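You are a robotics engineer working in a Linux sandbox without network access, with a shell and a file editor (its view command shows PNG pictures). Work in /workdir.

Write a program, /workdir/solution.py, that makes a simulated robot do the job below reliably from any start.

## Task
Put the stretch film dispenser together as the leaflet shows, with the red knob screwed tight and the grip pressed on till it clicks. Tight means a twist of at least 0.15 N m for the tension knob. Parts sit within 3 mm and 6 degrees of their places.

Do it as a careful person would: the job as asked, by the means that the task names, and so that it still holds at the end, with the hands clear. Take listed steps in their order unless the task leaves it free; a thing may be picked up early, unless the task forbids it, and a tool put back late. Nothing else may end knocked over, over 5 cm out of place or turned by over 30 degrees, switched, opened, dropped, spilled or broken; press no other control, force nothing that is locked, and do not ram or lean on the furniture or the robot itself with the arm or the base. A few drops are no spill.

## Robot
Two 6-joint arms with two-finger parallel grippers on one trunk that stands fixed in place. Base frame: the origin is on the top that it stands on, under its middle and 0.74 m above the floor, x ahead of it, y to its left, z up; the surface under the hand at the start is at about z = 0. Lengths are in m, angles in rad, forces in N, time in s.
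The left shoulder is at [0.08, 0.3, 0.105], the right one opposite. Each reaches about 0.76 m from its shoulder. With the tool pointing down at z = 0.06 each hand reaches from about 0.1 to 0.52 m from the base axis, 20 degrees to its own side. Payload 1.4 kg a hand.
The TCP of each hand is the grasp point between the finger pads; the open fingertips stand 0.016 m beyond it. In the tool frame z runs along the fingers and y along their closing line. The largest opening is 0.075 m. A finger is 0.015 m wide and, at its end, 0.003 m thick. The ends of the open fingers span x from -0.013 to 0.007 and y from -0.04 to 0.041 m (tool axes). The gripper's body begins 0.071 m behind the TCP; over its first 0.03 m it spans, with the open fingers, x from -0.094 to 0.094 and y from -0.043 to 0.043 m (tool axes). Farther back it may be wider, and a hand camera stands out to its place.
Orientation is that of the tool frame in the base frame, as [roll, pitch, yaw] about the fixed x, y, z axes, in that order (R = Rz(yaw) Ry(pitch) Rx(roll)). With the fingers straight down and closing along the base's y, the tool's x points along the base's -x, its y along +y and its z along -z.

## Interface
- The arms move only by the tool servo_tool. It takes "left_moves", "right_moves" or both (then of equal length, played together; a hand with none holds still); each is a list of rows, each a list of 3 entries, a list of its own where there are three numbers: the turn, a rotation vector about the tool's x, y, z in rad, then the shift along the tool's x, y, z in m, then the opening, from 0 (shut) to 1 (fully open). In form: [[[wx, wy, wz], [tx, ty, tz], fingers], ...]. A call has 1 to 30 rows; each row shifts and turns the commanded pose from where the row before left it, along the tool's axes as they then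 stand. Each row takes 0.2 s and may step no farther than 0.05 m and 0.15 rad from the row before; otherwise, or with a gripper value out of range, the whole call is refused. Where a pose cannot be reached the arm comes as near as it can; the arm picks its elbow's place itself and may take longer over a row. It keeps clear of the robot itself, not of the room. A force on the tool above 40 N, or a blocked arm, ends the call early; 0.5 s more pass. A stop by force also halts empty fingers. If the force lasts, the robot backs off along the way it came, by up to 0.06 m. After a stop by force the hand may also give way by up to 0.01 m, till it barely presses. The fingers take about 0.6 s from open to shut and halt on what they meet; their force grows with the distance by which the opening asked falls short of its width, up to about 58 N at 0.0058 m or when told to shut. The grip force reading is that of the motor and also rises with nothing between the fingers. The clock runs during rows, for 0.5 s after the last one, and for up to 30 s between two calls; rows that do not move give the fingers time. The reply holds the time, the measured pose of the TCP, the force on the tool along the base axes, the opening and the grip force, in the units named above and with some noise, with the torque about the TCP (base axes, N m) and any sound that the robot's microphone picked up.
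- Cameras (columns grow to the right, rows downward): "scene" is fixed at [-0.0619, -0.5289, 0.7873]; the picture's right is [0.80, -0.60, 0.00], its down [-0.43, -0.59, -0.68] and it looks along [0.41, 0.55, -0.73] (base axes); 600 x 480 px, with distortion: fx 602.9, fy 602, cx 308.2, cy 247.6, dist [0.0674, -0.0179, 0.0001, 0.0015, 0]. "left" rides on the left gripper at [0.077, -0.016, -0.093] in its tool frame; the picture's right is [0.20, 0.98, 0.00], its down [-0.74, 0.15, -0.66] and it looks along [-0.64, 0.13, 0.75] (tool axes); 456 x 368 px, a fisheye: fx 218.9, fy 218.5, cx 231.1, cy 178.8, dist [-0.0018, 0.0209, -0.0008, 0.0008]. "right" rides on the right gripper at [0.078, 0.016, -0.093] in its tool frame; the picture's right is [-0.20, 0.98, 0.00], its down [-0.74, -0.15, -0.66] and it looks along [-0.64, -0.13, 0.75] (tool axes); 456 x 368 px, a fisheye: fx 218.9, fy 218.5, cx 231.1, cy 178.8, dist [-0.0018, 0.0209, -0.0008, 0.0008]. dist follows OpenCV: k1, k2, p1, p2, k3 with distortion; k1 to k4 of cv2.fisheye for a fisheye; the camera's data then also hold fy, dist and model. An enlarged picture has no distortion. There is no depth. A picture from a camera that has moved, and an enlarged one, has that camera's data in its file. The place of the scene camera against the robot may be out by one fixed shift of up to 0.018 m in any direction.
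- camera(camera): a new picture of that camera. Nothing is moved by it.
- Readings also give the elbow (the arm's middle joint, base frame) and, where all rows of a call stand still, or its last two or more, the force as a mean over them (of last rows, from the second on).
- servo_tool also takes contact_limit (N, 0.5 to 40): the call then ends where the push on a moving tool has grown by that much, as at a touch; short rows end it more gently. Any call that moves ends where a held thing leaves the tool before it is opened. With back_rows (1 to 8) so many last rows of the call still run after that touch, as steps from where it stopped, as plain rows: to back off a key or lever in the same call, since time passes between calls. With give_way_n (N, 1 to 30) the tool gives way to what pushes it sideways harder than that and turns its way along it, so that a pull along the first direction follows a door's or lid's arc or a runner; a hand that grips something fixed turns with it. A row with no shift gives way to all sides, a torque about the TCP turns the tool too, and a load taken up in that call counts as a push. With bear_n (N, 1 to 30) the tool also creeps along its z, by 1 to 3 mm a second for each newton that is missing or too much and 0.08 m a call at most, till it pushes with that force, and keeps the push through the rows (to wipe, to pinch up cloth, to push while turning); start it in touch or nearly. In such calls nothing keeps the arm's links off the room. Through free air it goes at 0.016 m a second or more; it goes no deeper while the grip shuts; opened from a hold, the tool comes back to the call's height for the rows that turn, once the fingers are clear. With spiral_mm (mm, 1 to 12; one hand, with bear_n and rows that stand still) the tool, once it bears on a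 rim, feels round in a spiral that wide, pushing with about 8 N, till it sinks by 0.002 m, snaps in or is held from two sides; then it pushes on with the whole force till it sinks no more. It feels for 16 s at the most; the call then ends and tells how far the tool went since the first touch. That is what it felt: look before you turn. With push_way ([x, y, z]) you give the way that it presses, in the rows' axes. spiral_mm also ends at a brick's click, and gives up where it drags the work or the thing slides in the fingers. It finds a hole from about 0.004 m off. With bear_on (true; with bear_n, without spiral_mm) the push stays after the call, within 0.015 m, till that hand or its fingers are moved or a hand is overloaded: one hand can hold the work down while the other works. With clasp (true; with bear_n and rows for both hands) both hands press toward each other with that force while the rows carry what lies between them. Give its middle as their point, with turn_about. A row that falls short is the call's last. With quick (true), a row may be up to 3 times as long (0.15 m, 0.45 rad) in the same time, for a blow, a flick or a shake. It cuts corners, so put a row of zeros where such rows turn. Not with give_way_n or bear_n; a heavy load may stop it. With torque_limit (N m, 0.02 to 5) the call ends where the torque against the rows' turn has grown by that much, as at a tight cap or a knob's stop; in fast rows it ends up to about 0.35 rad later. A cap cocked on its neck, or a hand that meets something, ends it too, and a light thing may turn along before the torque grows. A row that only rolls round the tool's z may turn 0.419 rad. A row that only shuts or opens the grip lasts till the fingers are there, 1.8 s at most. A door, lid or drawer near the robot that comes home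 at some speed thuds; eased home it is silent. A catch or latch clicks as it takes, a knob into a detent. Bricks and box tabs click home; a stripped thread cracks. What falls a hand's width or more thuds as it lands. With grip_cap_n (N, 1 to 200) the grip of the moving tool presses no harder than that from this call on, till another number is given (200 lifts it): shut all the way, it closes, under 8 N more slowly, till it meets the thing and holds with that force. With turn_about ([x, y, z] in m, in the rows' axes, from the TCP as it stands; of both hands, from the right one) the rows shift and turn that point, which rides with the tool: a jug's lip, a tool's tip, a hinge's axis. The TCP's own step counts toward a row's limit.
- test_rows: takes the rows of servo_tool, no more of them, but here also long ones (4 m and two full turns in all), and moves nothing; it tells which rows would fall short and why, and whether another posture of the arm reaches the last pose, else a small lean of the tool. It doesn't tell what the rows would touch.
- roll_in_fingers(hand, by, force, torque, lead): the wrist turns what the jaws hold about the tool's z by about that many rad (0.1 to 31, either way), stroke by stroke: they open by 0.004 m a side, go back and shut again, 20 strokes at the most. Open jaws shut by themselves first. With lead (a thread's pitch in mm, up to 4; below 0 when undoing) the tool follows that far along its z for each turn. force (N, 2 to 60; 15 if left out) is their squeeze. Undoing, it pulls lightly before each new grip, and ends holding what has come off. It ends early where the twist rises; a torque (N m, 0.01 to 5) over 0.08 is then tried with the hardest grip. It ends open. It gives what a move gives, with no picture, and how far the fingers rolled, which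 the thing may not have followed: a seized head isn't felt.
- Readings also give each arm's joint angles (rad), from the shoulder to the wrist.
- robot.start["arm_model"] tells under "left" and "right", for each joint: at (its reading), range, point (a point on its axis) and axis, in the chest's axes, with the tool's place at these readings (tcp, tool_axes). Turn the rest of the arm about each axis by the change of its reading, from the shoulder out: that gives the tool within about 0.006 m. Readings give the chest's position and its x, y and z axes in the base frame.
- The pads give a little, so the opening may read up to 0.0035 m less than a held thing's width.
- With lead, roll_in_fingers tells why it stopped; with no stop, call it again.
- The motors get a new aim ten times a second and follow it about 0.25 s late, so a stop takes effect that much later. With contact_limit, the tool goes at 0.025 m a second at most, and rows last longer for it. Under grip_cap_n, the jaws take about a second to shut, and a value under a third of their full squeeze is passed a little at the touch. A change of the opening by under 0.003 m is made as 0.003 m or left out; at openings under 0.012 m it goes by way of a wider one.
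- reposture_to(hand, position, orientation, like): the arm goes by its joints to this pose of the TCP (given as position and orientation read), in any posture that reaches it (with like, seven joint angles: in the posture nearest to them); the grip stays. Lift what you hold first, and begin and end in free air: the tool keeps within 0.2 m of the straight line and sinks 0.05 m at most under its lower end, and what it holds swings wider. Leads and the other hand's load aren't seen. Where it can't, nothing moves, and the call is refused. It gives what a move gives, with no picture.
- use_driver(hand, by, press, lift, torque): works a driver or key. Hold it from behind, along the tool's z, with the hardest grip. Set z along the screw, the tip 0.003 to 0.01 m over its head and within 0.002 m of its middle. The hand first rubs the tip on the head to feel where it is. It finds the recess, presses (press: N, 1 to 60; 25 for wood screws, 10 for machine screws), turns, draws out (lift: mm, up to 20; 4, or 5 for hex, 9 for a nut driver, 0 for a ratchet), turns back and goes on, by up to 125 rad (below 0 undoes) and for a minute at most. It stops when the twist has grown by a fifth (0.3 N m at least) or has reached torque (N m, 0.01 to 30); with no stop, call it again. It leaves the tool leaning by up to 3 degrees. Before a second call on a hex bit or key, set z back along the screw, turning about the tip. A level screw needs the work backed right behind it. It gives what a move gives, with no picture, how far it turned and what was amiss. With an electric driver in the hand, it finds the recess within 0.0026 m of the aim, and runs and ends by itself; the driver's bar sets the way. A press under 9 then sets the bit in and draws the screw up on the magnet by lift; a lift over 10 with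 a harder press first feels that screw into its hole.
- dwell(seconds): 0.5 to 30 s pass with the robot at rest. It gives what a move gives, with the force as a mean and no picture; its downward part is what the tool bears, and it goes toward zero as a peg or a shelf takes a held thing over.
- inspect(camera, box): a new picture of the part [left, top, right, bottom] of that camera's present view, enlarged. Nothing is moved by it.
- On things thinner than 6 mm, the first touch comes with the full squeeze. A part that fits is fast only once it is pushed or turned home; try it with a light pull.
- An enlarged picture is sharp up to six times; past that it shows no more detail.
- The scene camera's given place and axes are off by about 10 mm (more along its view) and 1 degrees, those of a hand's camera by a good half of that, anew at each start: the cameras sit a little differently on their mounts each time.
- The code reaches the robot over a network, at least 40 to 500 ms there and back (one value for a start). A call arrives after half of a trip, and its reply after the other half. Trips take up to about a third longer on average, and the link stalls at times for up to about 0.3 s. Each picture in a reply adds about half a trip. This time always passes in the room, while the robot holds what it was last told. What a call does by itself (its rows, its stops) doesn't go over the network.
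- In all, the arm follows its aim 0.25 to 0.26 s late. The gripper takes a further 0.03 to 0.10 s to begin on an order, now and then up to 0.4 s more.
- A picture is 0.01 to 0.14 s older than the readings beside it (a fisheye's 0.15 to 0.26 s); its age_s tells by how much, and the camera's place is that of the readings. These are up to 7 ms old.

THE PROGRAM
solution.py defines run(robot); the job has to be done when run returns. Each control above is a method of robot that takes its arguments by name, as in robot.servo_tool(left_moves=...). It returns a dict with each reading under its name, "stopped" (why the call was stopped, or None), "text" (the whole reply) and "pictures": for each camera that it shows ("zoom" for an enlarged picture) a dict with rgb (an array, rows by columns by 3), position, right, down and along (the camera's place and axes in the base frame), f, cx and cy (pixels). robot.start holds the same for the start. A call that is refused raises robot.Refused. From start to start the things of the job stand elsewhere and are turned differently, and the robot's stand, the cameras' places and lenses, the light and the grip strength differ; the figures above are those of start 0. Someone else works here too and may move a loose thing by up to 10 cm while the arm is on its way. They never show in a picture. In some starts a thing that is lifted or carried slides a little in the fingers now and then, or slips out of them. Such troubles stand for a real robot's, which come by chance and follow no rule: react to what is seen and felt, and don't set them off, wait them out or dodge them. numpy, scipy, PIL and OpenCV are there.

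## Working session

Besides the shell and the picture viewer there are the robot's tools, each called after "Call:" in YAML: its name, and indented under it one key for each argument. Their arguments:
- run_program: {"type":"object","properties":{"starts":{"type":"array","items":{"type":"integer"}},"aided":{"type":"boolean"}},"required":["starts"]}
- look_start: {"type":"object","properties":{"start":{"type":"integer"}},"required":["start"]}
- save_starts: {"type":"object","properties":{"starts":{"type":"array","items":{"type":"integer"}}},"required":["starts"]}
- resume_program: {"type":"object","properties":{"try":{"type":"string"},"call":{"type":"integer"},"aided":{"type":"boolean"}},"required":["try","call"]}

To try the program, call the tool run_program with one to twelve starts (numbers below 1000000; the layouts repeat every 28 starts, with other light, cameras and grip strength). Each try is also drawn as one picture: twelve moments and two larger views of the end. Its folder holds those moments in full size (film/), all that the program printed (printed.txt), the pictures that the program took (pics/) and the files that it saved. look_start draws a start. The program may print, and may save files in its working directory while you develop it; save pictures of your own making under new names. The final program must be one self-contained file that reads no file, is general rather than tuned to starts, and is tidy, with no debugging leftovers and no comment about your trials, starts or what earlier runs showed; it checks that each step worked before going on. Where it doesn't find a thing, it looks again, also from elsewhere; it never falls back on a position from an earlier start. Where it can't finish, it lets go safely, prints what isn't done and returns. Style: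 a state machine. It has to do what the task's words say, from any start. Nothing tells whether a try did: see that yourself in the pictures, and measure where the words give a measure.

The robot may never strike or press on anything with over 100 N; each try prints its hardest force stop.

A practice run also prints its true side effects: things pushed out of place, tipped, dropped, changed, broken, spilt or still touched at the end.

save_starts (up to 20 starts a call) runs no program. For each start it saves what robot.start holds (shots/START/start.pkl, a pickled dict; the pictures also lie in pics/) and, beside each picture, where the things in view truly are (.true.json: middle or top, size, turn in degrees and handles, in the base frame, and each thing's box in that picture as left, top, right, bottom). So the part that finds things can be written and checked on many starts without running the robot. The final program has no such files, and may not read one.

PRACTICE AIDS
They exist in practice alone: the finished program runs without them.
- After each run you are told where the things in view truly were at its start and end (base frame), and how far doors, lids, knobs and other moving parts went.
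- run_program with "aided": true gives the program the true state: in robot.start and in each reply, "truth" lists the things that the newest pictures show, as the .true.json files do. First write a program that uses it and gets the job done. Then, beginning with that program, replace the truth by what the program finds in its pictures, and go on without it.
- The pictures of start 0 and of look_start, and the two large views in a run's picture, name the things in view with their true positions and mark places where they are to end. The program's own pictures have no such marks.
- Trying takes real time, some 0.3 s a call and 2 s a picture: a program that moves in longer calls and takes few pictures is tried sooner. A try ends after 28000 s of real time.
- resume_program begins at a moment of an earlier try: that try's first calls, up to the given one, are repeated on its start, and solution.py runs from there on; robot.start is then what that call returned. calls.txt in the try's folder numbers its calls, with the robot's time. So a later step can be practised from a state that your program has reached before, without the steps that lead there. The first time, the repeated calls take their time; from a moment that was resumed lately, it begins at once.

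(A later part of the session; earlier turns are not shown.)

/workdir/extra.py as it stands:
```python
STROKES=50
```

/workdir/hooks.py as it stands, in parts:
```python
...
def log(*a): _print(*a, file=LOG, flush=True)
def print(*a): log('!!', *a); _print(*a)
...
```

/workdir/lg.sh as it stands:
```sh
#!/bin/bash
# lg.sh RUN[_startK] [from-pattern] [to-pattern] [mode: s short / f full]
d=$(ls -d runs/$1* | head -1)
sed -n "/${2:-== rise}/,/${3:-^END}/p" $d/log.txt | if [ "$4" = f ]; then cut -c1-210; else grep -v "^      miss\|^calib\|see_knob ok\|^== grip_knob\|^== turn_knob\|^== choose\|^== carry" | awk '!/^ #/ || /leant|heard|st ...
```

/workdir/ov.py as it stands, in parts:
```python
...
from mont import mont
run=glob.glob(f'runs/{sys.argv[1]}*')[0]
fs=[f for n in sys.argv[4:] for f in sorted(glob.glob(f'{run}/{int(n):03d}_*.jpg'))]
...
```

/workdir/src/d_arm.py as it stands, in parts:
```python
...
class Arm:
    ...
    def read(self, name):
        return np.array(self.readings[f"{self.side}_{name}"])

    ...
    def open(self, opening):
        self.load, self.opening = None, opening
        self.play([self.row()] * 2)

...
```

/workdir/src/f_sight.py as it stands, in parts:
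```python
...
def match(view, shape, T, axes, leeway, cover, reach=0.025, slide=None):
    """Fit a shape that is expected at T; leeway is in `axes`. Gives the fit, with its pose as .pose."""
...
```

```bash
cd /workdir; ./lg.sh 014_start4 "== thread rubber" "^END" f | grep -v "^      miss.*[^]]$" | sed "s/{'[a-z]*': [01]\.[^}]*} //; s/line<//; s/ w 0.0[0-9]* [0-9.]*//" | paste -sd' ' | sed 's/ \(#[0-9]\)/\n\1/g; s/ \([0-9][0-9][0-9]_see\)/\n\1/g; s/ == /\n== /g' | tr -s ' ' | cut -c1-200 | grep -v "see_load\|see_frame" | head -64; grep "tighten\|twist_knob" runs/014_start4/log.txt | tail -9 | cut -c1-150
```

```text
== thread rubber grip right call 419 cpu 60 
#420 779.9s r travel<thread n30 [351.4 51.2 219. ] F [0.9, -0.3, -0.1] Tz 0.02 
#421 782.3s r travel<thread n9 [279.2 112.4 201.4] F [-0.4, -0.3, 1.5] Tz -0.04 
#422 787.5s l travel<watch n22 [189.5 208.9 203.6] F [1.5, 2.0, 1.3] Tz -0.01 
#423 788.8s r line n3 [278.4 114.1 188.8] F [0.7, 0.0, 0.9] Tz -0.05 miss [-0. -0.1 0.4] [-0.2 0.1 0. ] foot [-56.1 -0.3 123.4]
427_see_from_side ok 0.74 n132 own [-58.6 -4.2 119.4] [0.2 0.2] side [-54.9 0.5 120. ] [0.1 0.2] fused [-55.4 0.6 120.2] [0.1 0.2] middle [-55.3 0.8 175.2] truly [-55. 2. 175.] 0 
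#428 791.9s r line n1 [277.1 114.3 186.6] F [0.9, -0.5, 0.8] Tz 0.07 miss [-0.4 0.6 -0.9] [0.5 0. 0.3] foot [-56.5 1.1 118.2] 
#429 793.0s r line n2 [277.4 114.1 185.2] F [-0.5, 0.1, 0.4] Tz 0.05 miss [-0.1 0.4 1.7] [ 0.2 0.1 -0.1] foot [-56.2 0.6 116.7] 
#430 794.1s r line n2 [277. 113.2 178.5] F [-0.9, -1.1, 0.2] Tz -0.03 miss [-0.5 -0.5 -1. ] [-0.2 -0. -0.1] foot [-56.4 -0.8 110. ] 
#431 795.1s r line n2 [277.9 113.7 175.8] F [-1.1, 0.2, -0.6] Tz -0.02 miss [0.4 0. 0.3] [-0.4 0. -0.1] foot [-55.6 -0.4 107.2] 
#432 796.4s r line n2 [277.6 114.3 173.5] F [0.4, -0.6, -2.1] Tz 0.0 miss [0. 0.4 2. ] [ 0.4 -0.4 -0.1] foot [-55.6 0.9 105.1] 
#433 798.0s r line n2 [277.9 114.6 172.6] F [-0.3, -0.7, 0.6] Tz 0.02 miss [0.3 0.7 4.1] [ 0.7 -0.4 -0.1] foot [-55.3 1.5 104.2] 
#434 799.5s r line n4 [278.3 112.6 172.7] F [0.2, 0.9, -4.1] Tz 0.0 miss [ 0.6 -1.7 -14.9] [-1.7 0.9 -0.1] foot [-55.6 -2. 104. ] 
#435 801.0s r line n4 [276.4 113.8 194.8] F [0.0, -1.1, -1.8] Tz -0.01 miss [-1.1 0.1 3.3] [0.3 0.1 0. ] foot [-57.2 0.4 126.3]
439_see_from_side ok 0.73 n131 own [-60.1 -4. 125.4] [-0.2 -0.9] side [-55.9 0.7 125.9] [-0.8 -0.8] fused [-56.6 0.9 126.2] [-0.4 -1.1] middle [-57. -0.1 181.2] truly [-57. 1. 181.] 1 
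#440 804.5s r line n3 [276.9 113.5 192.9] F [-1.0, 0.8, -0.5] Tz 0.0 miss [-0.4 -0.4 5.1] [ 0.6 -0.4 0.4] foot [-56.1 0.3 124.2] 
#441 806.0s r line n4 [277.8 114.9 186.4] F [0.3, -1.5, 0.9] Tz 0.01 miss [0.5 1. 2.6] [ 0.2 -0.2 -0.1] foot [-55.4 1.3 117.7] 
#442 807.2s r line n3 [278.1 113.3 179.4] F [-2.2, -2.0, 1.0] Tz -0.04 miss [ 0.8 -0.6 -0.4] [-0.1 0. -0.3] foot [-55.2 -0.7 110.6] 
#443 808.3s r line n2 [277.4 114.5 174.6] F [0.9, -0.9, 0.3] Tz -0.03 miss [ 0.1 0.6 -1.2] [-0.1 0.1 0.1] foot [-56.1 0.5 105.8] 
#444 809.2s r line n1 [277.5 113.5 172.3] F [0.6, 0.5, 1.4] Tz -0.02 miss [ 0.2 -0.4 0.5] [-0.1 0.1 0. ] foot [-55.9 -0.5 103.5] 
#445 810.3s r line n2 [276.4 114. 172.2] F [-0.2, 0.0, 0.5] Tz 0.0 miss [-1. -0. 3.4] [ 0.4 -0.2 -0.1] foot [-56.8 0.3 103.5] 
#446 811.8s r line n4 [279.2 116.9 170.3] F [-0.4, -1.3, 2.1] Tz 0.01 miss [ 1.5 2.4 17.8] [ 3.4 -1.7 -0.2] foot [-52.9 6. 102.2] !! Setback: the rubber grip sticks on its rod
== recover rubber grip right call 446 cpu 63 
#447 813.6s r line n6 [278.7 116.4 194.3] F [-0.5, -0.5, -0.9] Tz -0.01 miss [ -0. 0.4 -26.1] [-4.3 2.1 0.2] foot [-54.9 1.9 125.3]
== carry rubber grip right call 448 cpu 64
== thread rubber grip right call 448 cpu 64 
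#449 819.2s l travel<park n22 [277.1 392. 259.6] F [0.1, -0.9, -1.1] Tz -0.03 
#450 820.3s r travel<thread n2 [279.8 119.1 205.5] F [-0.1, -0.5, -2.0] Tz 0.03 
#451 825.1s l travel<watch n20 [220.5 229.5 209. ] F [-0.5, -2.2, -0.5] Tz 0.07 
#452 826.3s r line n3 [280.8 118.5 200.3] F [-0.9, -0.6, 0.3] Tz -0.01 miss [-0.1 0.1 7.8] [ 0.6 -0.3 -0. ] foot [-55.8 0.7 130.8]
456_see_from_side ok 0.78 n129 own [-56.9 2.4 130.7] [-0.2 -0.7] side [-53.4 6.6 131.1] [-0.9 -0.2] fused [-53.7 6.7 131.3] [-0.4 -0.8] middle [-54.1 6. 186.3] truly [-54. 7. 186.] 1 
#457 829.6s r line n3 [278.8 113.7 188.1] F [0.9, 1.1, -0.1] Tz -0.03 miss [ 0.1 1.1 -4. ] [-0.1 0.2 0.1] foot [-56.1 1.1 119. ]
461_see_from_side ok 0.80 n131 own [-59.7 -3.8 118.5] [0.3 0.2] side [-56.2 1.2 118.8] [0.1 0.3] fused [-56.3 1. 119.1] [0.2 0.2] middle [-56. 1.1 174.1] truly [-56. 2. 174.] 0 
#462 832.6s r line n1 [277.8 113.3 187.7] F [2.2, 2.4, -1.3] Tz 0.01 miss [-1. 0.7 -0.3] [-0.3 0.1 0.2] foot [-57.1 0.4 118.7] 
#463 833.7s r line n2 [278.6 112. 186.7] F [1.0, -0.6, 2.0] Tz 0.03 miss [-0.2 -0.7 2.7] [ 0.2 -0.1 -0.3] foot [-56. -0.5 117.8] 
#464 835.0s r line n3 [279.3 112.7 181.2] F [-1.0, -2.1, -1.2] Tz 0.02 miss [0.5 0. 1.2] [ 0.2 -0.1 0. ] foot [-55.4 0.2 112.2] 
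#465 836.0s r line n2 [279.5 112.2 174.6] F [-0.8, -0.4, 0.3] Tz -0.04 miss [ 0.7 -0.5 -1.4] [-0.1 0.1 -0.1] foot [-55.4 -0.6 105.6] 
#466 836.9s r line n1 [278.8 112.3 173.3] F [-0.2, 0.8, 1.6] Tz 0.01 miss [-0.1 -0.5 1.3] [ 0.2 -0.2 0. ] foot [-55.9 -0.2 104.4] 
#467 838.1s r line n2 [279.3 113.2 173. ] F [-1.0, -0.7, -1.9] Tz 0.0 miss [0.4 0.4 4. ] [ 0.8 -0.4 0.1] foot [-55.3 1.2 104.2] 
#468 839.3s r line n3 [279. 112.7 172.5] F [0.6, 1.6, -2.9] Tz 0.0 miss [ -0.1 -0.2 -15.6] [-2. 1. 0.1] foot [-56.4 -1.1 103.3] 
#469 840.8s r line n4 [278.5 111.5 196. ] F [-0.3, -0.4, -1.6] Tz 0.05 miss [-0.3 -1.1 4. ] [ 0.5 -0.2 -0.1] foot [-56.1 -0.7 127.1]
473_see_from_side ok 0.82 n135 own [-57.2 -5.3 126.5] [-0.5 -1.3] side [-54.1 -0.4 126.9] [-1.2 -0.8] fused [-54. -0.8 127. ] [-0.7 -1.4] middle [-54.7 -2.1 182. ] truly [-55. -1. 182.] 1 
#474 844.3s r line n3 [277.5 113.2 192.3] F [0.3, -0.6, -0.3] Tz 0.0 miss [ 0.2 -0.5 4.1] [ 0.7 -0.4 -0.1] foot [-55.3 0.3 123.2] 
#475 845.6s r line n3 [278.4 114.1 185.1] F [0.2, 0.5, 0.1] Tz -0.01 miss [1.2 0.4 0.8] [-0.1 -0. -0.2] foot [-54.8 0.4 115.8] 
#476 846.7s r line n2 [276.9 114. 181.7] F [0.0, -1.2, 0.0] Tz 0.05 miss [-0.3 0.3 1.4] [-0.2 0. -0.1] foot [-56.4 0.1 112.4] 
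#477 847.7s r line n2 [276.7 114.5 176.7] F [0.7, -0.6, 0.8] Tz 0.0 miss [-0.6 0.8 0.4] [-0. 0. 0.3] foot [-56.7 0.8 107.4] 
#478 848.8s r line n2 [277.6 113.1 172. ] F [0.8, -0.3, -0.5] Tz 0.0 miss [ 0.3 -0.7 -0.3] [ 0.1 0. -0.1] foot [-55.7 -0.5 102.7] 
#479 849.7s r line n1 [277.4 113.9 171.7] F [-1.8, -2.2, 0.2] Tz -0.02 miss [0.1 0.1 2.4] [ 0.4 -0.1 -0.1] foot [-55.8 0.5 102.5] 
#480 851.0s r line n3 [278.2 116.4 161.4] F [0.3, 0.7, -0.2] Tz 0.0 miss [0.8 2.4 4.7] [ 1.2 -0.6 -0.1] foot [-54.8 3.6 92.3] 
#481 852.5s r line n4 [277.7 114.5 147.1] F [-0.1, 0.9, 0.2] Tz -0.01 miss [0.3 0.4 5.4] [ 0.8 -0.6 -0.1] foot [-55.2 1.2 78. ] 
#482 854.1s r line n5 [277.1 114.1 130.2] F [1.2, 0.9, 2.1] Tz 0.02 miss [-0.4 0. 3.4] [ 0.4 -0.2 0. ] foot [-56.1 0.4 61. ] 
#483 855.6s r line n4 [277.3 113.7 114.4] F [-1.6, -1.0, 2.1] Tz -0.05 miss [-0.2 -0.5 2.7] [ 0.5 -0.3 0.2] foot [-55.9 0. 45.2] 
#484 856.9s r open<thread n2 [276.8 113.5 108.3] F [0.1, 0.0, 2.2] Tz 0.02 
#485 859.0s r line n7 [248.7 60.2 122. ] F [1.0, 1.3, -1.2] Tz 0.0 miss [ 0.9 -0.4 -5.9] [-1.2 0.6 0.2]
== check_seat rubber grip right call 485 cpu 68
487_see_fitted ok 0.90 n159 left rubber grip -1.4 [0.269, 0.115, 0.075] 0
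== choose rubber grip right call 487 cpu 68
== press rubber grip right call 487 cpu 68 
#488 867.0s r travel<park n30 [ 386.7 -309.7 211.2] F [-3.1, -0.8, -3.3] Tz 0.03 
#489 869.9s r travel<park n11 [ 268.6 -396.2 257.7] F [0.3, 0.8, 0.3] Tz 0.05 
#490 875.1s l travel<press n22 [268.9 117.4 186.4] F [-0.2, 0.5, -0.4] Tz -0.03 
#492 878.8s l open<press n2 [269.3 117.2 186.3] F [0.2, -0.8, -0.3] Tz 0.0 
#493 880.7s l line n6 [270.6 116.3 159.7] F [1.1, -0.7, 1.3] Tz 0.0 miss [ 1.2 -0.5 -0.5] [0.2 0.3 0.3] 
#494 881.8s l line n2 [269.9 117.1 153. ] F [0.8, -0.4, -0.1] Tz 0.02 miss [ 0.4 0.3 -0.2] [ 0.1 0. -0.1] 
 #349 620.6s l twist_knob<turn_knob n19 {'torque_limit': 0.3} [369.6 121.6 176.6] F [-1.1, 0.5, -0.6] Tz 0.02 w 0.0365 37.3  
 #355 635.3s l twist_knob<turn_knob n19 {'torque_limit': 0.3} [369.4 123.3 177.4] F [-0.4, 0.6, -0.1] Tz 0.01 w 0.0367 33.7  
 #361 650.1s l twist_knob<turn_knob n19 {'torque_limit': 0.3} [369.8 123.4 175.8] F [-2.0, 1.1, -0.8] Tz -0.02 w 0.0367 34.1  
 #367 664.8s l twist_knob<turn_knob n19 {'torque_limit': 0.3} [369.6 122.5 175.2] F [-0.1, 0.8, 0.4] Tz 0.07 w 0.0367 33.9  
 #373 680.1s l twist_knob<turn_knob n19 {'torque_limit': 0.3} [369.6 123.  174.8] F [-3.2, 0.4, 0.4] Tz 0.05 w 0.0367 34.1  
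 #379 695.0s l twist_knob<turn_knob n19 {'torque_limit': 0.3} [369.8 122.5 174. ] F [0.2, 0.2, -2.6] Tz -0.01 w 0.0367 33.9  
 #385 709.4s l twist_knob<turn_knob n19 {'torque_limit': 0.3} [369.1 121.4 174.7] F [-3.2, 2.1, -0.5] Tz 0.0 w 0.0367 34.1  
 #391 724.6s l twist_knob<turn_knob n19 {'torque_limit': 0.3} [370.  123.  173.3] F [-0.8, -0.1, -1.1] Tz 0.04 w 0.0367 33.9  
 #397 739.7s l twist_knob<turn_knob n19 {'torque_limit': 0.3} [366.3 121.3 173. ] F [1.8, -0.7, 0.3] Tz -0.08 w 0.0367 33.7 stopped in row 14 (left ha
```

```bash
cd /workdir && cat > cl.py <<'E'
"""compact log: cl.py RUN from to  (one token per move)"""
import sys,glob,re
L=open(glob.glob(f'runs/{sys.argv[1]}*')[0]+'/log.txt').read().split('\n')
i=next(k for k,l in enumerate(L) if re.search(sys.argv[2],l)); n=int(sys.argv[3]); out=''; cnt=0
for l in L[i:]:
    m=re.match(r' #(\d+) \S+ (\w) (\S+) n\d+ .*?\[([^\]]*)\] F \[([^\]]*)\] Tz (\S+) w (\S+) \S+(.*)',l)
    if m:
        last=m
        if 'line' not in m[3] or len(sys.argv)>4: out+=f' |{m[1]}{m[2]} {m[3].split("<")[0]} z{m[4].split()[-1]} F({m[5].replace(" ","")}) T{m[6]}{m[8].rstrip()}'
        elif m[8].strip(): out+=f' |{m[1]}{m[8]}'
    elif 'miss' in l:
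        f=re.search(r'foot \[(.*)\]',l)
        if f: out+=' ('+','.join(f[1].split())+f' F{last[5].split()[-1]})'
    elif l.startswith(('==','!!','   fused')) or 'see_fitted' in l or ' NO ' in l:
        out+='\n'+re.sub(r' +',' ',l)[:130]; cnt+=1
        if cnt>=n: break
print(out)
E
python3 cl.py 014_start4 "#397 " 2 a; python3 cl.py 014_start4 "#494 " 2 a;  python3 cl.py 014_start0 "== thread rubber" 24
```

```text
 |397l twist_knob z173. F(1.8,-0.7,0.3) T-0.08 stopped in row 14 (left hand): the torque grew by the amount asked; the commande |398l line z173. F(-1.7,-2.2,-0.1) T0.19 (39.9,0.1,139.4 F-0.1) |399l line z173.1 F(-0.3,-1.5,-0.3) T0.29 (39.6,0.8,139.5 F-0.3) |400l line z173.1 F(-0.3,-0.6,-0.1) T0.26 (39.4,0.2,139.4 F-0.1) |401l line z173.2 F(1.5,-2.2,0.5) T0.34 (39.3,0.4,139.5 F0.5) |402l line z173.5 F(-0.8,-2.0,-0.6) T0.41 (39.1,0.6,139.8 F-0.6) |403l line z173.7 F(0.4,-1.6,-0.5) T0.46 (38.7,-0.1,140. F-0.5) |404l line z173.6 F(-0.7,-0.8,-1.7) T0.49 (38.3,-1.,139.8 F-1.7) |405l open z177.2 F(0.4,0.0,0.6) T0.05 |407l line z212.7 F(-1.9,0.8,-1.8) T0.0
== choose tension knob left call 407 cpu 59
== pick rubber grip left call 407 cpu 59
 |494l line z153. F(0.8,-0.4,-0.1) T0.02 |495l line z147. F(1.5,0.1,4.1) T-0.05  ['heard: snap'] |496l line z146.9 F(0.8,0.2,5.3) T0.01 |497l line z146.6 F(0.6,0.8,8.3) T-0.03 |498l line z146.2 F(0.0,0.6,10.5) T0.03 |499l line z146. F(-0.7,1.0,13.0) T0.0 |500l line z145.7 F(-1.6,1.7,15.7) T0.0 |501l line z145.5 F(-1.5,1.9,19.6) T-0.03 |502l line z145. F(-1.7,2.8,22.3) T0.02 |503l line z142.6 F(-3.9,3.4,22.6) T0.04 |504l line z141.1 F(-2.4,3.0,26.5) T0.0 |505l line z140.4 F(-4.6,2.7,28.8) T-0.03 |506l line z140.2 F(-5.4,4.4,32.3) T-0.03 |507l line z140. F(-5.7,5.1,34.0) T-0.03 |508l line z142.1 F(-5.3,5.2,27.3) T-0.03 |509l line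 z142.7 F(-3.0,3.7,20.0) T-0.01 |510l line z145.8 F(-1.7,1.3,14.7) T-0.03 |511l line z146.3 F(-2.9,1.9,4.8) T0.04 |512l line z147. F(-1.0,1.7,-0.1) T0.0 |513l line z157.4 F(-0.4,1.5,-0.1) T-0.01 |514l line z169.2 F(-0.5,0.2,0.0) T0.01 |515l open z169.4 F(1.0,0.5,-0.3) T-0.02
517_see_fitted ok 0.99 n171 left rubber grip -3.3 [0.269, 0.115, 0.075] 0
== choose rubber grip left call 517 cpu 70

== thread rubber grip right call 406 cpu 59 |407r travel z230.2 F(-1.7,-1.3,-1.2) T0.0 |408r travel z234.1 F(0.2,-0.8,-0.3) T0.04 |409l travel z214.9 F(-0.1,0.5,0.0) T0.03 (-56.2,1.3,123.7 F1.0)
412_see_frame NO 0.43 n187 {'dark': 0.0, 'orange': 0.28, 'brass': 0.42, 'green': 0.41, 'red': 0.43, 'steel': 0.51} right shift at 
 fused [-52.4 5.5 119.6] [-0.8 -1.4] middle [-53.1 4.2 174.6] truly [-55. 6. 173.] 2 (-56.7,-2.3,116.7 F-2.5)
417_see_frame NO 0.59 n308 {'dark': 0.92, 'blue': 1.0, 'orange': 0.39, 'brass': 0.29, 'green': 0.5, 'red': 0.43, 'steel': 0.77} ri
 fused [-56.6 -2.1 112.8] [0.3 0.3] middle [-56.3 -1.8 167.8] truly [-58. 0. 167.] 1 (-55.7,0.7,118.5 F-3.1) (-55.5,1.5,120.3 F-0.9) (-56.5,0.5,113.7 F-0.3) (-55.3,0.5,108.9 F0.3) (-55.5,2.2,108.3 F3.9) (-54.2,0.5,105.2 F-1.0) (-54.3,-2.7,106.5 F-1.1) (-56.7,-1.6,115.9 F-1.5)
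 fused [-60.5 -1.4 114.9] [0.7 2.4] middle [-59.8 1. 169.8] truly [-58. 1. 170.] 2 (-57.7,1.4,124.8 F-1.2) (-57.2,0.8,116.6 F-0.5) (-56.2,-0.5,110.4 F0.0) (-55.4,1.1,107.2 F-0.3) (-54.3,0.1,106.6 F0.2) (-55.3,0.6,106.1 F2.0) (-56.6,-2.4,102.3 F-2.8) (-56.7,0.1,125.6 F0.8)
 fused [-56. 1.8 126.5] [-0.8 -1.1] middle [-56.8 0.7 181.5] truly [-56. 1. 182.] 1 (-56.1,-0.9,121.7 F-0.5) (-56.8,-0.9,118.7 F0.9) (-57.5,-1.1,112.3 F0.0) (-57.1,-1.1,106.4 F0.9) (-56.7,-0.6,105.8 F0.9) (-57.1,-0.7,99.2 F-1.4) (-55.6,-0.8,81.5 F1.0) (-55.7,1.7,74.4 F2.1) (-53.8,6.7,73.8 F3.7)
!! Setback: the rubber grip sticks on its rod
== recover rubber grip right call 452 cpu 65 (-56.6,-3.,74.2 F-2.1)
== carry rubber grip right call 454 cpu 65
== thread rubber grip right call 454 cpu 65 |455l travel z265.4 F(-0.4,-1.9,-0.2) T-0.01 |456r travel z261.5 F(-0.6,0.3,-1.1) T-0.02 |457l travel z216. F(0.2,0.0,1.7) T0.05 (-55.7,1.,127.5 F0.9)
 fused [-52.5 8.9 128.5] [-0.7 -1.8] middle [-53.2 7.2 183.5] truly [-52. 8. 183.] 2 (-56.4,1.3,119.1 F0.4)
 fused [-57. 2.1 119.4] [0.2 0.3] middle [-56.8 2.4 174.4] truly [-55. 2. 174.] 1 (-56.6,-0.8,118.8 F0.0) (-56.6,-0.1,118.7 F1.7) (-55.,-0.2,110.6 F-0.1) (-55.4,-0.1,107.2 F0.1) (-55.7,0.8,106.8 F0.3) (-55.2,2.3,106.9 F-1.3) (-57.8,0.2,105.8 F-1.7) (-55.4,-1.,120.6 F-0.5)
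 fused [-55.9 -2.2 121. ] [0.4 0.7] middle [-55.5 -1.5 176. ] truly [-54. -2. 176.] 1 (-55.9,0.2,125.7 F-0.5) (-55.8,0.9,115.6 F0.0) (-56.3,-0.5,111.4 F0.1) (-56.1,0.3,107.1 F0.6) (-55.5,0.2,107.1 F0.1) (-54.3,3.2,106.7 F-0.8) (-56.1,0.,106.6 F-1.9) (-57.4,-0.5,120.7 F-1.4)
 fused [-57.5 -3.1 120.8] [1. 2.3] middle [-56.5 -0.9 175.8] truly [-55. -1. 175.] 2 (-55.6,0.3,126.7 F-0.6) (-56.6,-2.2,113.5 F-0.2) (-57.8,-1.6,110.1 F0.6) (-56.6,-0.8,108.4 F-0.2) (-55.8,-0.3,105.3 F1.1) (-56.8,0.4,104.2 F0.5) (-57.1,-2.7,103.2 F-1.9) (-56.1,-1.3,126.3 F-1.5)
 fused [-55.8 1.8 124.7] [-0.8 -2.2] middle [-56.6 -0.3 179.7] truly [-55. 0. 180.] 3 (-55.3,0.3,122.1 F-0.6) (-54.2,0.9,117.4 F1.0) (-53.9,0.7,111.2 F-0.3) (-55.5,0.3,107.1 F0.6) (-54.5,-0.2,105.2 F0.3) (-54.4,1.5,105.2 F1.1) (-55.7,-0.7,106.1 F-1.2) (-54.4,-1.7,123.9 F-1.8)
 fused [-54.7 -3. 123.7] [0.2 0.6] middle [-54.5 -2.5 178.7] truly [-53. -2. 180.] 1 (-56.2,2.4,124.7 F1.2) (-56.5,2.1,115.3 F-1.4) (-57.3,1.9,111.8 F-0.6) (-56.8,1.4,107.2 F0.1) (-56.3,1.1,104.7 F0.6) (-56.2,2.7,104.2 F1.7) (-57.,0.8,105.2 F-0.7)
!! Setback: the rubber grip does not go onto its rod
== recover rubber grip right call 522 cpu 75 (-56.9,-0.3,157. F-2.3)
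== carry rubber grip right call 524 cpu 75
== thread rubber grip right call 524 cpu 75 |525l travel z267.6 F(-1.8,-1.5,-2.4) T0.02 |526r travel z253.5 F(-0.3,0.3,0.5) T-0.04 |527l travel z217.3 F(1.3,0.3,0.6) T0.03 (-55.6,1.3,125. F0.5)
 fused [-49.9 9.9 127.7] [-0.2 -0.3] middle [-50.1 9.6 182.7] truly [-48. 9. 183.] 1 (-55.7,0.9,118.4 F-1.3)
 fused [-55.7 1.1 119.5] [0.3 0.3] middle [-55.4 1.4 174.5] truly [-53. 1. 174.] 1 (-56.9,-0.3,118.2 F-0.8) (-55.5,-1.1,117.8 F0.1) (-55.1,0.6,113.1 F-0.3) (-57.,0.5,108.4 F-0.1) (-57.3,1.,105. F1.6) (-56.5,2.2,104.9 F1.7) (-56.5,-1.,106.5 F-2.6) (-57.1,-0.9,121.7 F-1.0)
 fused [-56.7 -1.8 122.1] [0.5 1. ] middle [-56.2 -0.8 177.1] truly [-54. -2. 177.] 1
```

```bash
cd /workdir && ls && wc -l src/*.py extra.py hooks.py
```

```text
V.pkl
b_shapes0.py
build.py
cam0.py
cl.py
dev.py
dims.py
ed.py
em.py
extra.py
fing.py
fing2.py
fr.py
hooks.py
kin0.py
lg.sh
lib0.py
lib1.py
mont.py
off1.py
ov.py
pics
plan_rand.py
plan_test.py
runs
shots
show.py
solution.py
src
start0
t1.py
tr.py
v
vis0.py
  104 src/a_geom.py
  111 src/b_things.py
  196 src/c_vision.py
  181 src/d_arm.py
  106 src/e_room.py
  127 src/f_sight.py
  665 src/g_job.py
    1 extra.py
  110 hooks.py
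 1601 total
```

```bash
cd /workdir && cat src/a_geom.py src/b_things.py
```

```text
from functools import lru_cache

import cv2
import numpy as np
from scipy.optimize import least_squares
from scipy.spatial.transform import Rotation

# ---------------------------------------------------------------- geometry

X, Y, Z = np.eye(3)
DEG = np.pi / 180
MM = 0.001


def unit(v):
    v = np.asarray(v, float)
    return v / (np.linalg.norm(v, axis=-1, keepdims=True) + 1e-12)


def norm(v):
    return np.linalg.norm(v, axis=-1)


def rot(w):
    return cv2.Rodrigues(np.asarray(w, float))[0]


def rotvec(R):
    return Rotation.from_matrix(R[:3, :3]).as_rotvec()


def swing(a, b):
    """The least rotation that takes direction a to direction b."""
    axis = np.cross(a, b)
    return rot(unit(axis) * np.arctan2(norm(axis), np.dot(a, b)))


def pose(p=(0, 0, 0), R=None):
    T = np.eye(4)
    T[:3, 3] = p
    if R is not None:
        T[:3, :3] = R
    return T


def inv(T):
    return pose(-T[:3, :3].T @ T[:3, 3], T[:3, :3].T)


def apply(T, points):
    return np.asarray(points) @ T[:3, :3].T + T[:3, 3]


def twist(x):
    return pose(x[:3], rot(x[3:6]))


def untwist(T):
    return np.r_[T[:3, 3], rotvec(T)]


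def turn_about(point, R):
    return pose(point - R @ point, R)


def levelled(T, point):
    """The pose set level, with this point of it kept in its place."""
    R = rot(Z * heading(T[:3, 0]))
    return pose(apply(T, point) - R @ point, R)


def wrap(a):
    return (a + np.pi) % (2 * np.pi) - np.pi


def heading(v):
    return np.arctan2(v[1], v[0])


def level(yaw):
    return np.array([np.cos(yaw), np.sin(yaw), 0.0])


def angle_about(axis, a, b):
    a, b = a - axis * (a @ axis), b - axis * (b @ axis)
    return np.arctan2(axis @ np.cross(a, b), a @ b)


def tool_axes(yaw, tilt):
    """Fingers down with the camera behind them, swung by tilt toward the heading yaw."""
    return rot(Z * yaw) @ rot(-Y * tilt) @ np.diag([-1.0, 1.0, -1.0])


def lathe(profile, centre=(0, 0), n=48):
    """The corners of a convex turned body; (radius, height) pairs and centre are in mm."""
    a = np.arange(n) * 2 * np.pi / n
    return MM * np.vstack([np.c_[centre[0] + r * np.cos(a), centre[1] + r * np.sin(a), np.full(n, z)]
                           for r, z in profile])


def box(xs, ys, zs):
    return np.array([[x, y, z] for x in xs for y in ys for z in zs], float)


# ---------------------------------------------------------------- the things

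BOARD = 0.012
PLATE = 0.008
SPINDLE_X, SPINDLE_TOP = 0.042, 0.156
POST_X, POST_TOP = -0.056, 0.108
FULL_OPENING = 0.075
TIP = np.array([-0.002, 0.0, 0.016])

CHROMA = np.array([[1, -1, 0] / np.sqrt(2), [1, 1, -2] / np.sqrt(6)], np.float32)
HUES = {"blue": (-118, 25), "brown": (59, 12), "green": (172, 28), "orange": (60, 12), "brass": (78, 9), "red": (34, 12)}


def puck(radius, low, high, edge):
    return lathe([(radius - edge, low), (radius, low + edge), (radius, high - edge), (radius - edge, high)])


class Kind:
    """A sort of part. Its origin is the middle of its foot, and its z is up once it is fitted.

    Given in mm: seat, the height of its foot in the frame; width, where it is gripped; tip, the
    height of the fingertips on it. tilt is how far the hand best leans with it, in degrees."""

    def __init__(self, name, tone, bodies, seat=0, width=0, tip=0, tilt=0, squeeze=40, rod=(SPINDLE_X, SPINDLE_TOP)):
        self.name, self.tone, self.squeeze = name, tone, squeeze
        self.seat, self.width, self.tip, self.tilt = seat * MM, width * MM, tip * MM, tilt * DEG
        self.rod_x, self.rod_top = rod
        self.shape = [(tone, body) for body in bodies]
        self.corners = np.vstack(bodies)
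        self.height, self.radius = self.corners[:, 2].max(), norm(self.corners[:, :2]).max()
        self.middle = Z * self.height / 2
        self.solids = list({(0, 0, 0, round(norm(b[:, :2]).max(), 4), b[:, 2].min(), b[:, 2].max()) for b in bodies})
        self.opening = min(FULL_OPENING, 2 * self.radius + 0.017)


DISC = Kind("brake disc", "brown", [puck(22, 0, 9, 0.6)], seat=8, width=44, tip=5, tilt=33)
BLACK_PLUG = Kind("black core plug", "dark", [puck(29, 0, 5.5, 0.6), lathe([(18.6, 5.5), (18.6, 20.6), (16, 27)])],
                  seat=17, width=37.2, tip=11, tilt=30)
ROLL = Kind("stretch film roll", "green", [puck(28.1, 0, 100, 1.3)], seat=22.5, width=56, tip=59, tilt=30, squeeze=20)
ORANGE_PLUG = Kind("orange core plug", "orange", [lathe([(16, 0), (18.6, 6), (18.6, 20)]), puck(28, 20, 29, 0.6)],
                   seat=102.5, width=56, tip=25, tilt=24)
COLLAR = Kind("thrust collar", "brass", [puck(15, 0, 9, 0.75)], seat=131.5, width=30, tip=5, tilt=24)
KNOB = Kind("tension knob", "red",
            [puck(11, 0, 10.5, 0.5), lathe([(18.4, 10), (18.4, 21.7), (15.4, 25)])]
            + [lathe([(7.4, 10), (7.4, 21.7), (4.4, 25)], 14.1 * level(a * DEG), 24) for a in range(30, 360, 60)],
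            seat=140.5, width=37.2, tip=7, tilt=22)
GRIP = Kind("rubber grip", "dark", [lathe([(18.3, 0), (18.3, 6.4), (15.7, 12.3)]), lathe([(15.7, 12.3), (15.7, 107.8), (13.5, 110)])],
            seat=8, width=31.4, tip=62, squeeze=12, rod=(POST_X, POST_TOP))
STACK = [DISC, BLACK_PLUG, ROLL, ORANGE_PLUG, COLLAR, KNOB]
PARTS = STACK + [GRIP]

FRAME = Kind("dispenser frame", "blue",
             [np.vstack([lathe([(7.5, 0), (7.5, 7.2), (6.7, 8)], (x, y), 24) for x in (-77.5, 77.5) for y in (-32.5, 32.5)])])
FRAME.solids = [(0, 0.092, 0.047, 0.005, 0, PLATE), (SPINDLE_X, 0, 0, 0.005, 0, SPINDLE_TOP), (POST_X, 0, 0, 0.008, 0, POST_TOP)]


def seat_of(kind, height=None):
    """A part's pose in the frame: seated, or with its foot at this height."""
    return pose([kind.rod_x, 0, kind.seat if height is None else height])


def moved(shape, T):
    return [(tone, apply(T, body)) for tone, body in shape]


def frame_shape(fitted):
    """The frame with these parts on it, as seen from above and from the side of the post."""
    shape, top = list(FRAME.shape), PLATE / MM
    for kind in STACK:
        if kind in fitted:
            shape += [(tone, b) for tone, b in moved(kind.shape, seat_of(kind)) if b[:, 2].max() > (top + 1) * MM]
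            top = (kind.seat + kind.height) / MM
    for radius, low, high in ((5, top, 136), (4, max(top, 136), SPINDLE_TOP / MM)):
        if low < high:
            shape.append(("steel", lathe([(radius, low), (radius, high - 0.5), (radius - 0.5, high)], (SPINDLE_X / MM, 0), 24)))
    if GRIP in fitted:
        return shape + moved(GRIP.shape, seat_of(GRIP))
    return shape + [("steel", lathe([(8, PLATE / MM), (8, POST_TOP / MM - 4), (5.8, POST_TOP / MM)], (POST_X / MM, 0), 24))]


def finger_shape(opening):
    """The fingers in tool axes; each row is a cross-section: z, front x, back x, thickness."""
    sections = np.array([(16, 3.8, -8.9, 2.85), (-11.8, 4.2, -29, 7.5), (-45, 6.4, -53, 19), (-60, 7, -94, 24)]) * MM
    bodies = []
    for pair in zip(sections, sections[1:]):
        for side in (-1, 1):
            body = np.array([(x, y, z) for z, front, back, thick in pair
                             for x, y in ((front, 0), (front, thick), (back, 0), (back, 0.00285))])
            body[:, 1] = side * (body[:, 1] + opening / 2 + 0.0002)
            bodies.append(body)
    return [("dark" if k < 4 else None, body) for k, body in enumerate(bodies)]


@lru_cache(maxsize=None)
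def finger_points(opening):
    """Points on the outside of the fingers, in tool axes."""
    points = []
    for z in np.linspace(0.016, -0.06, 13):
        back = np.interp(z, [-0.045, 0.016], [-0.094, -0.009])
        front, thick = np.interp(z, [0, 0.016], [0.007, 0.004]), np.interp(z, [-0.06, -0.012, 0.016], [0.027, 0.008, 0.003])
        for x in np.linspace(front, back, 2 + int((front - back) / 0.014)):
            points += [(x, side * (opening / 2 + y), z) for side in (-1, 1) for y in (0, thick)]
    return np.array(points)


# The palm, the camera's bar and the wrist, as lowest and highest corners in tool axes.
HAND_BLOCKS = np.array([[(-94, -43, -110), (7, 43, -60)], [(0, -32, -120), (98, 32, -90)], [(-84, -40, -205), (-4, 40, -110)]]) * MM
HAND_POINTS = np.vstack([box(*np.linspace(low, high, 5).T[:2], (low[2], high[2])) for low, high in HAND_BLOCKS])
ROD_POINTS = np.array([(x, 0, z, radius) for x, _, _, radius, _, top in FRAME.solids[1:] for z in np.linspace(0.02, top - radius, 20)])
```

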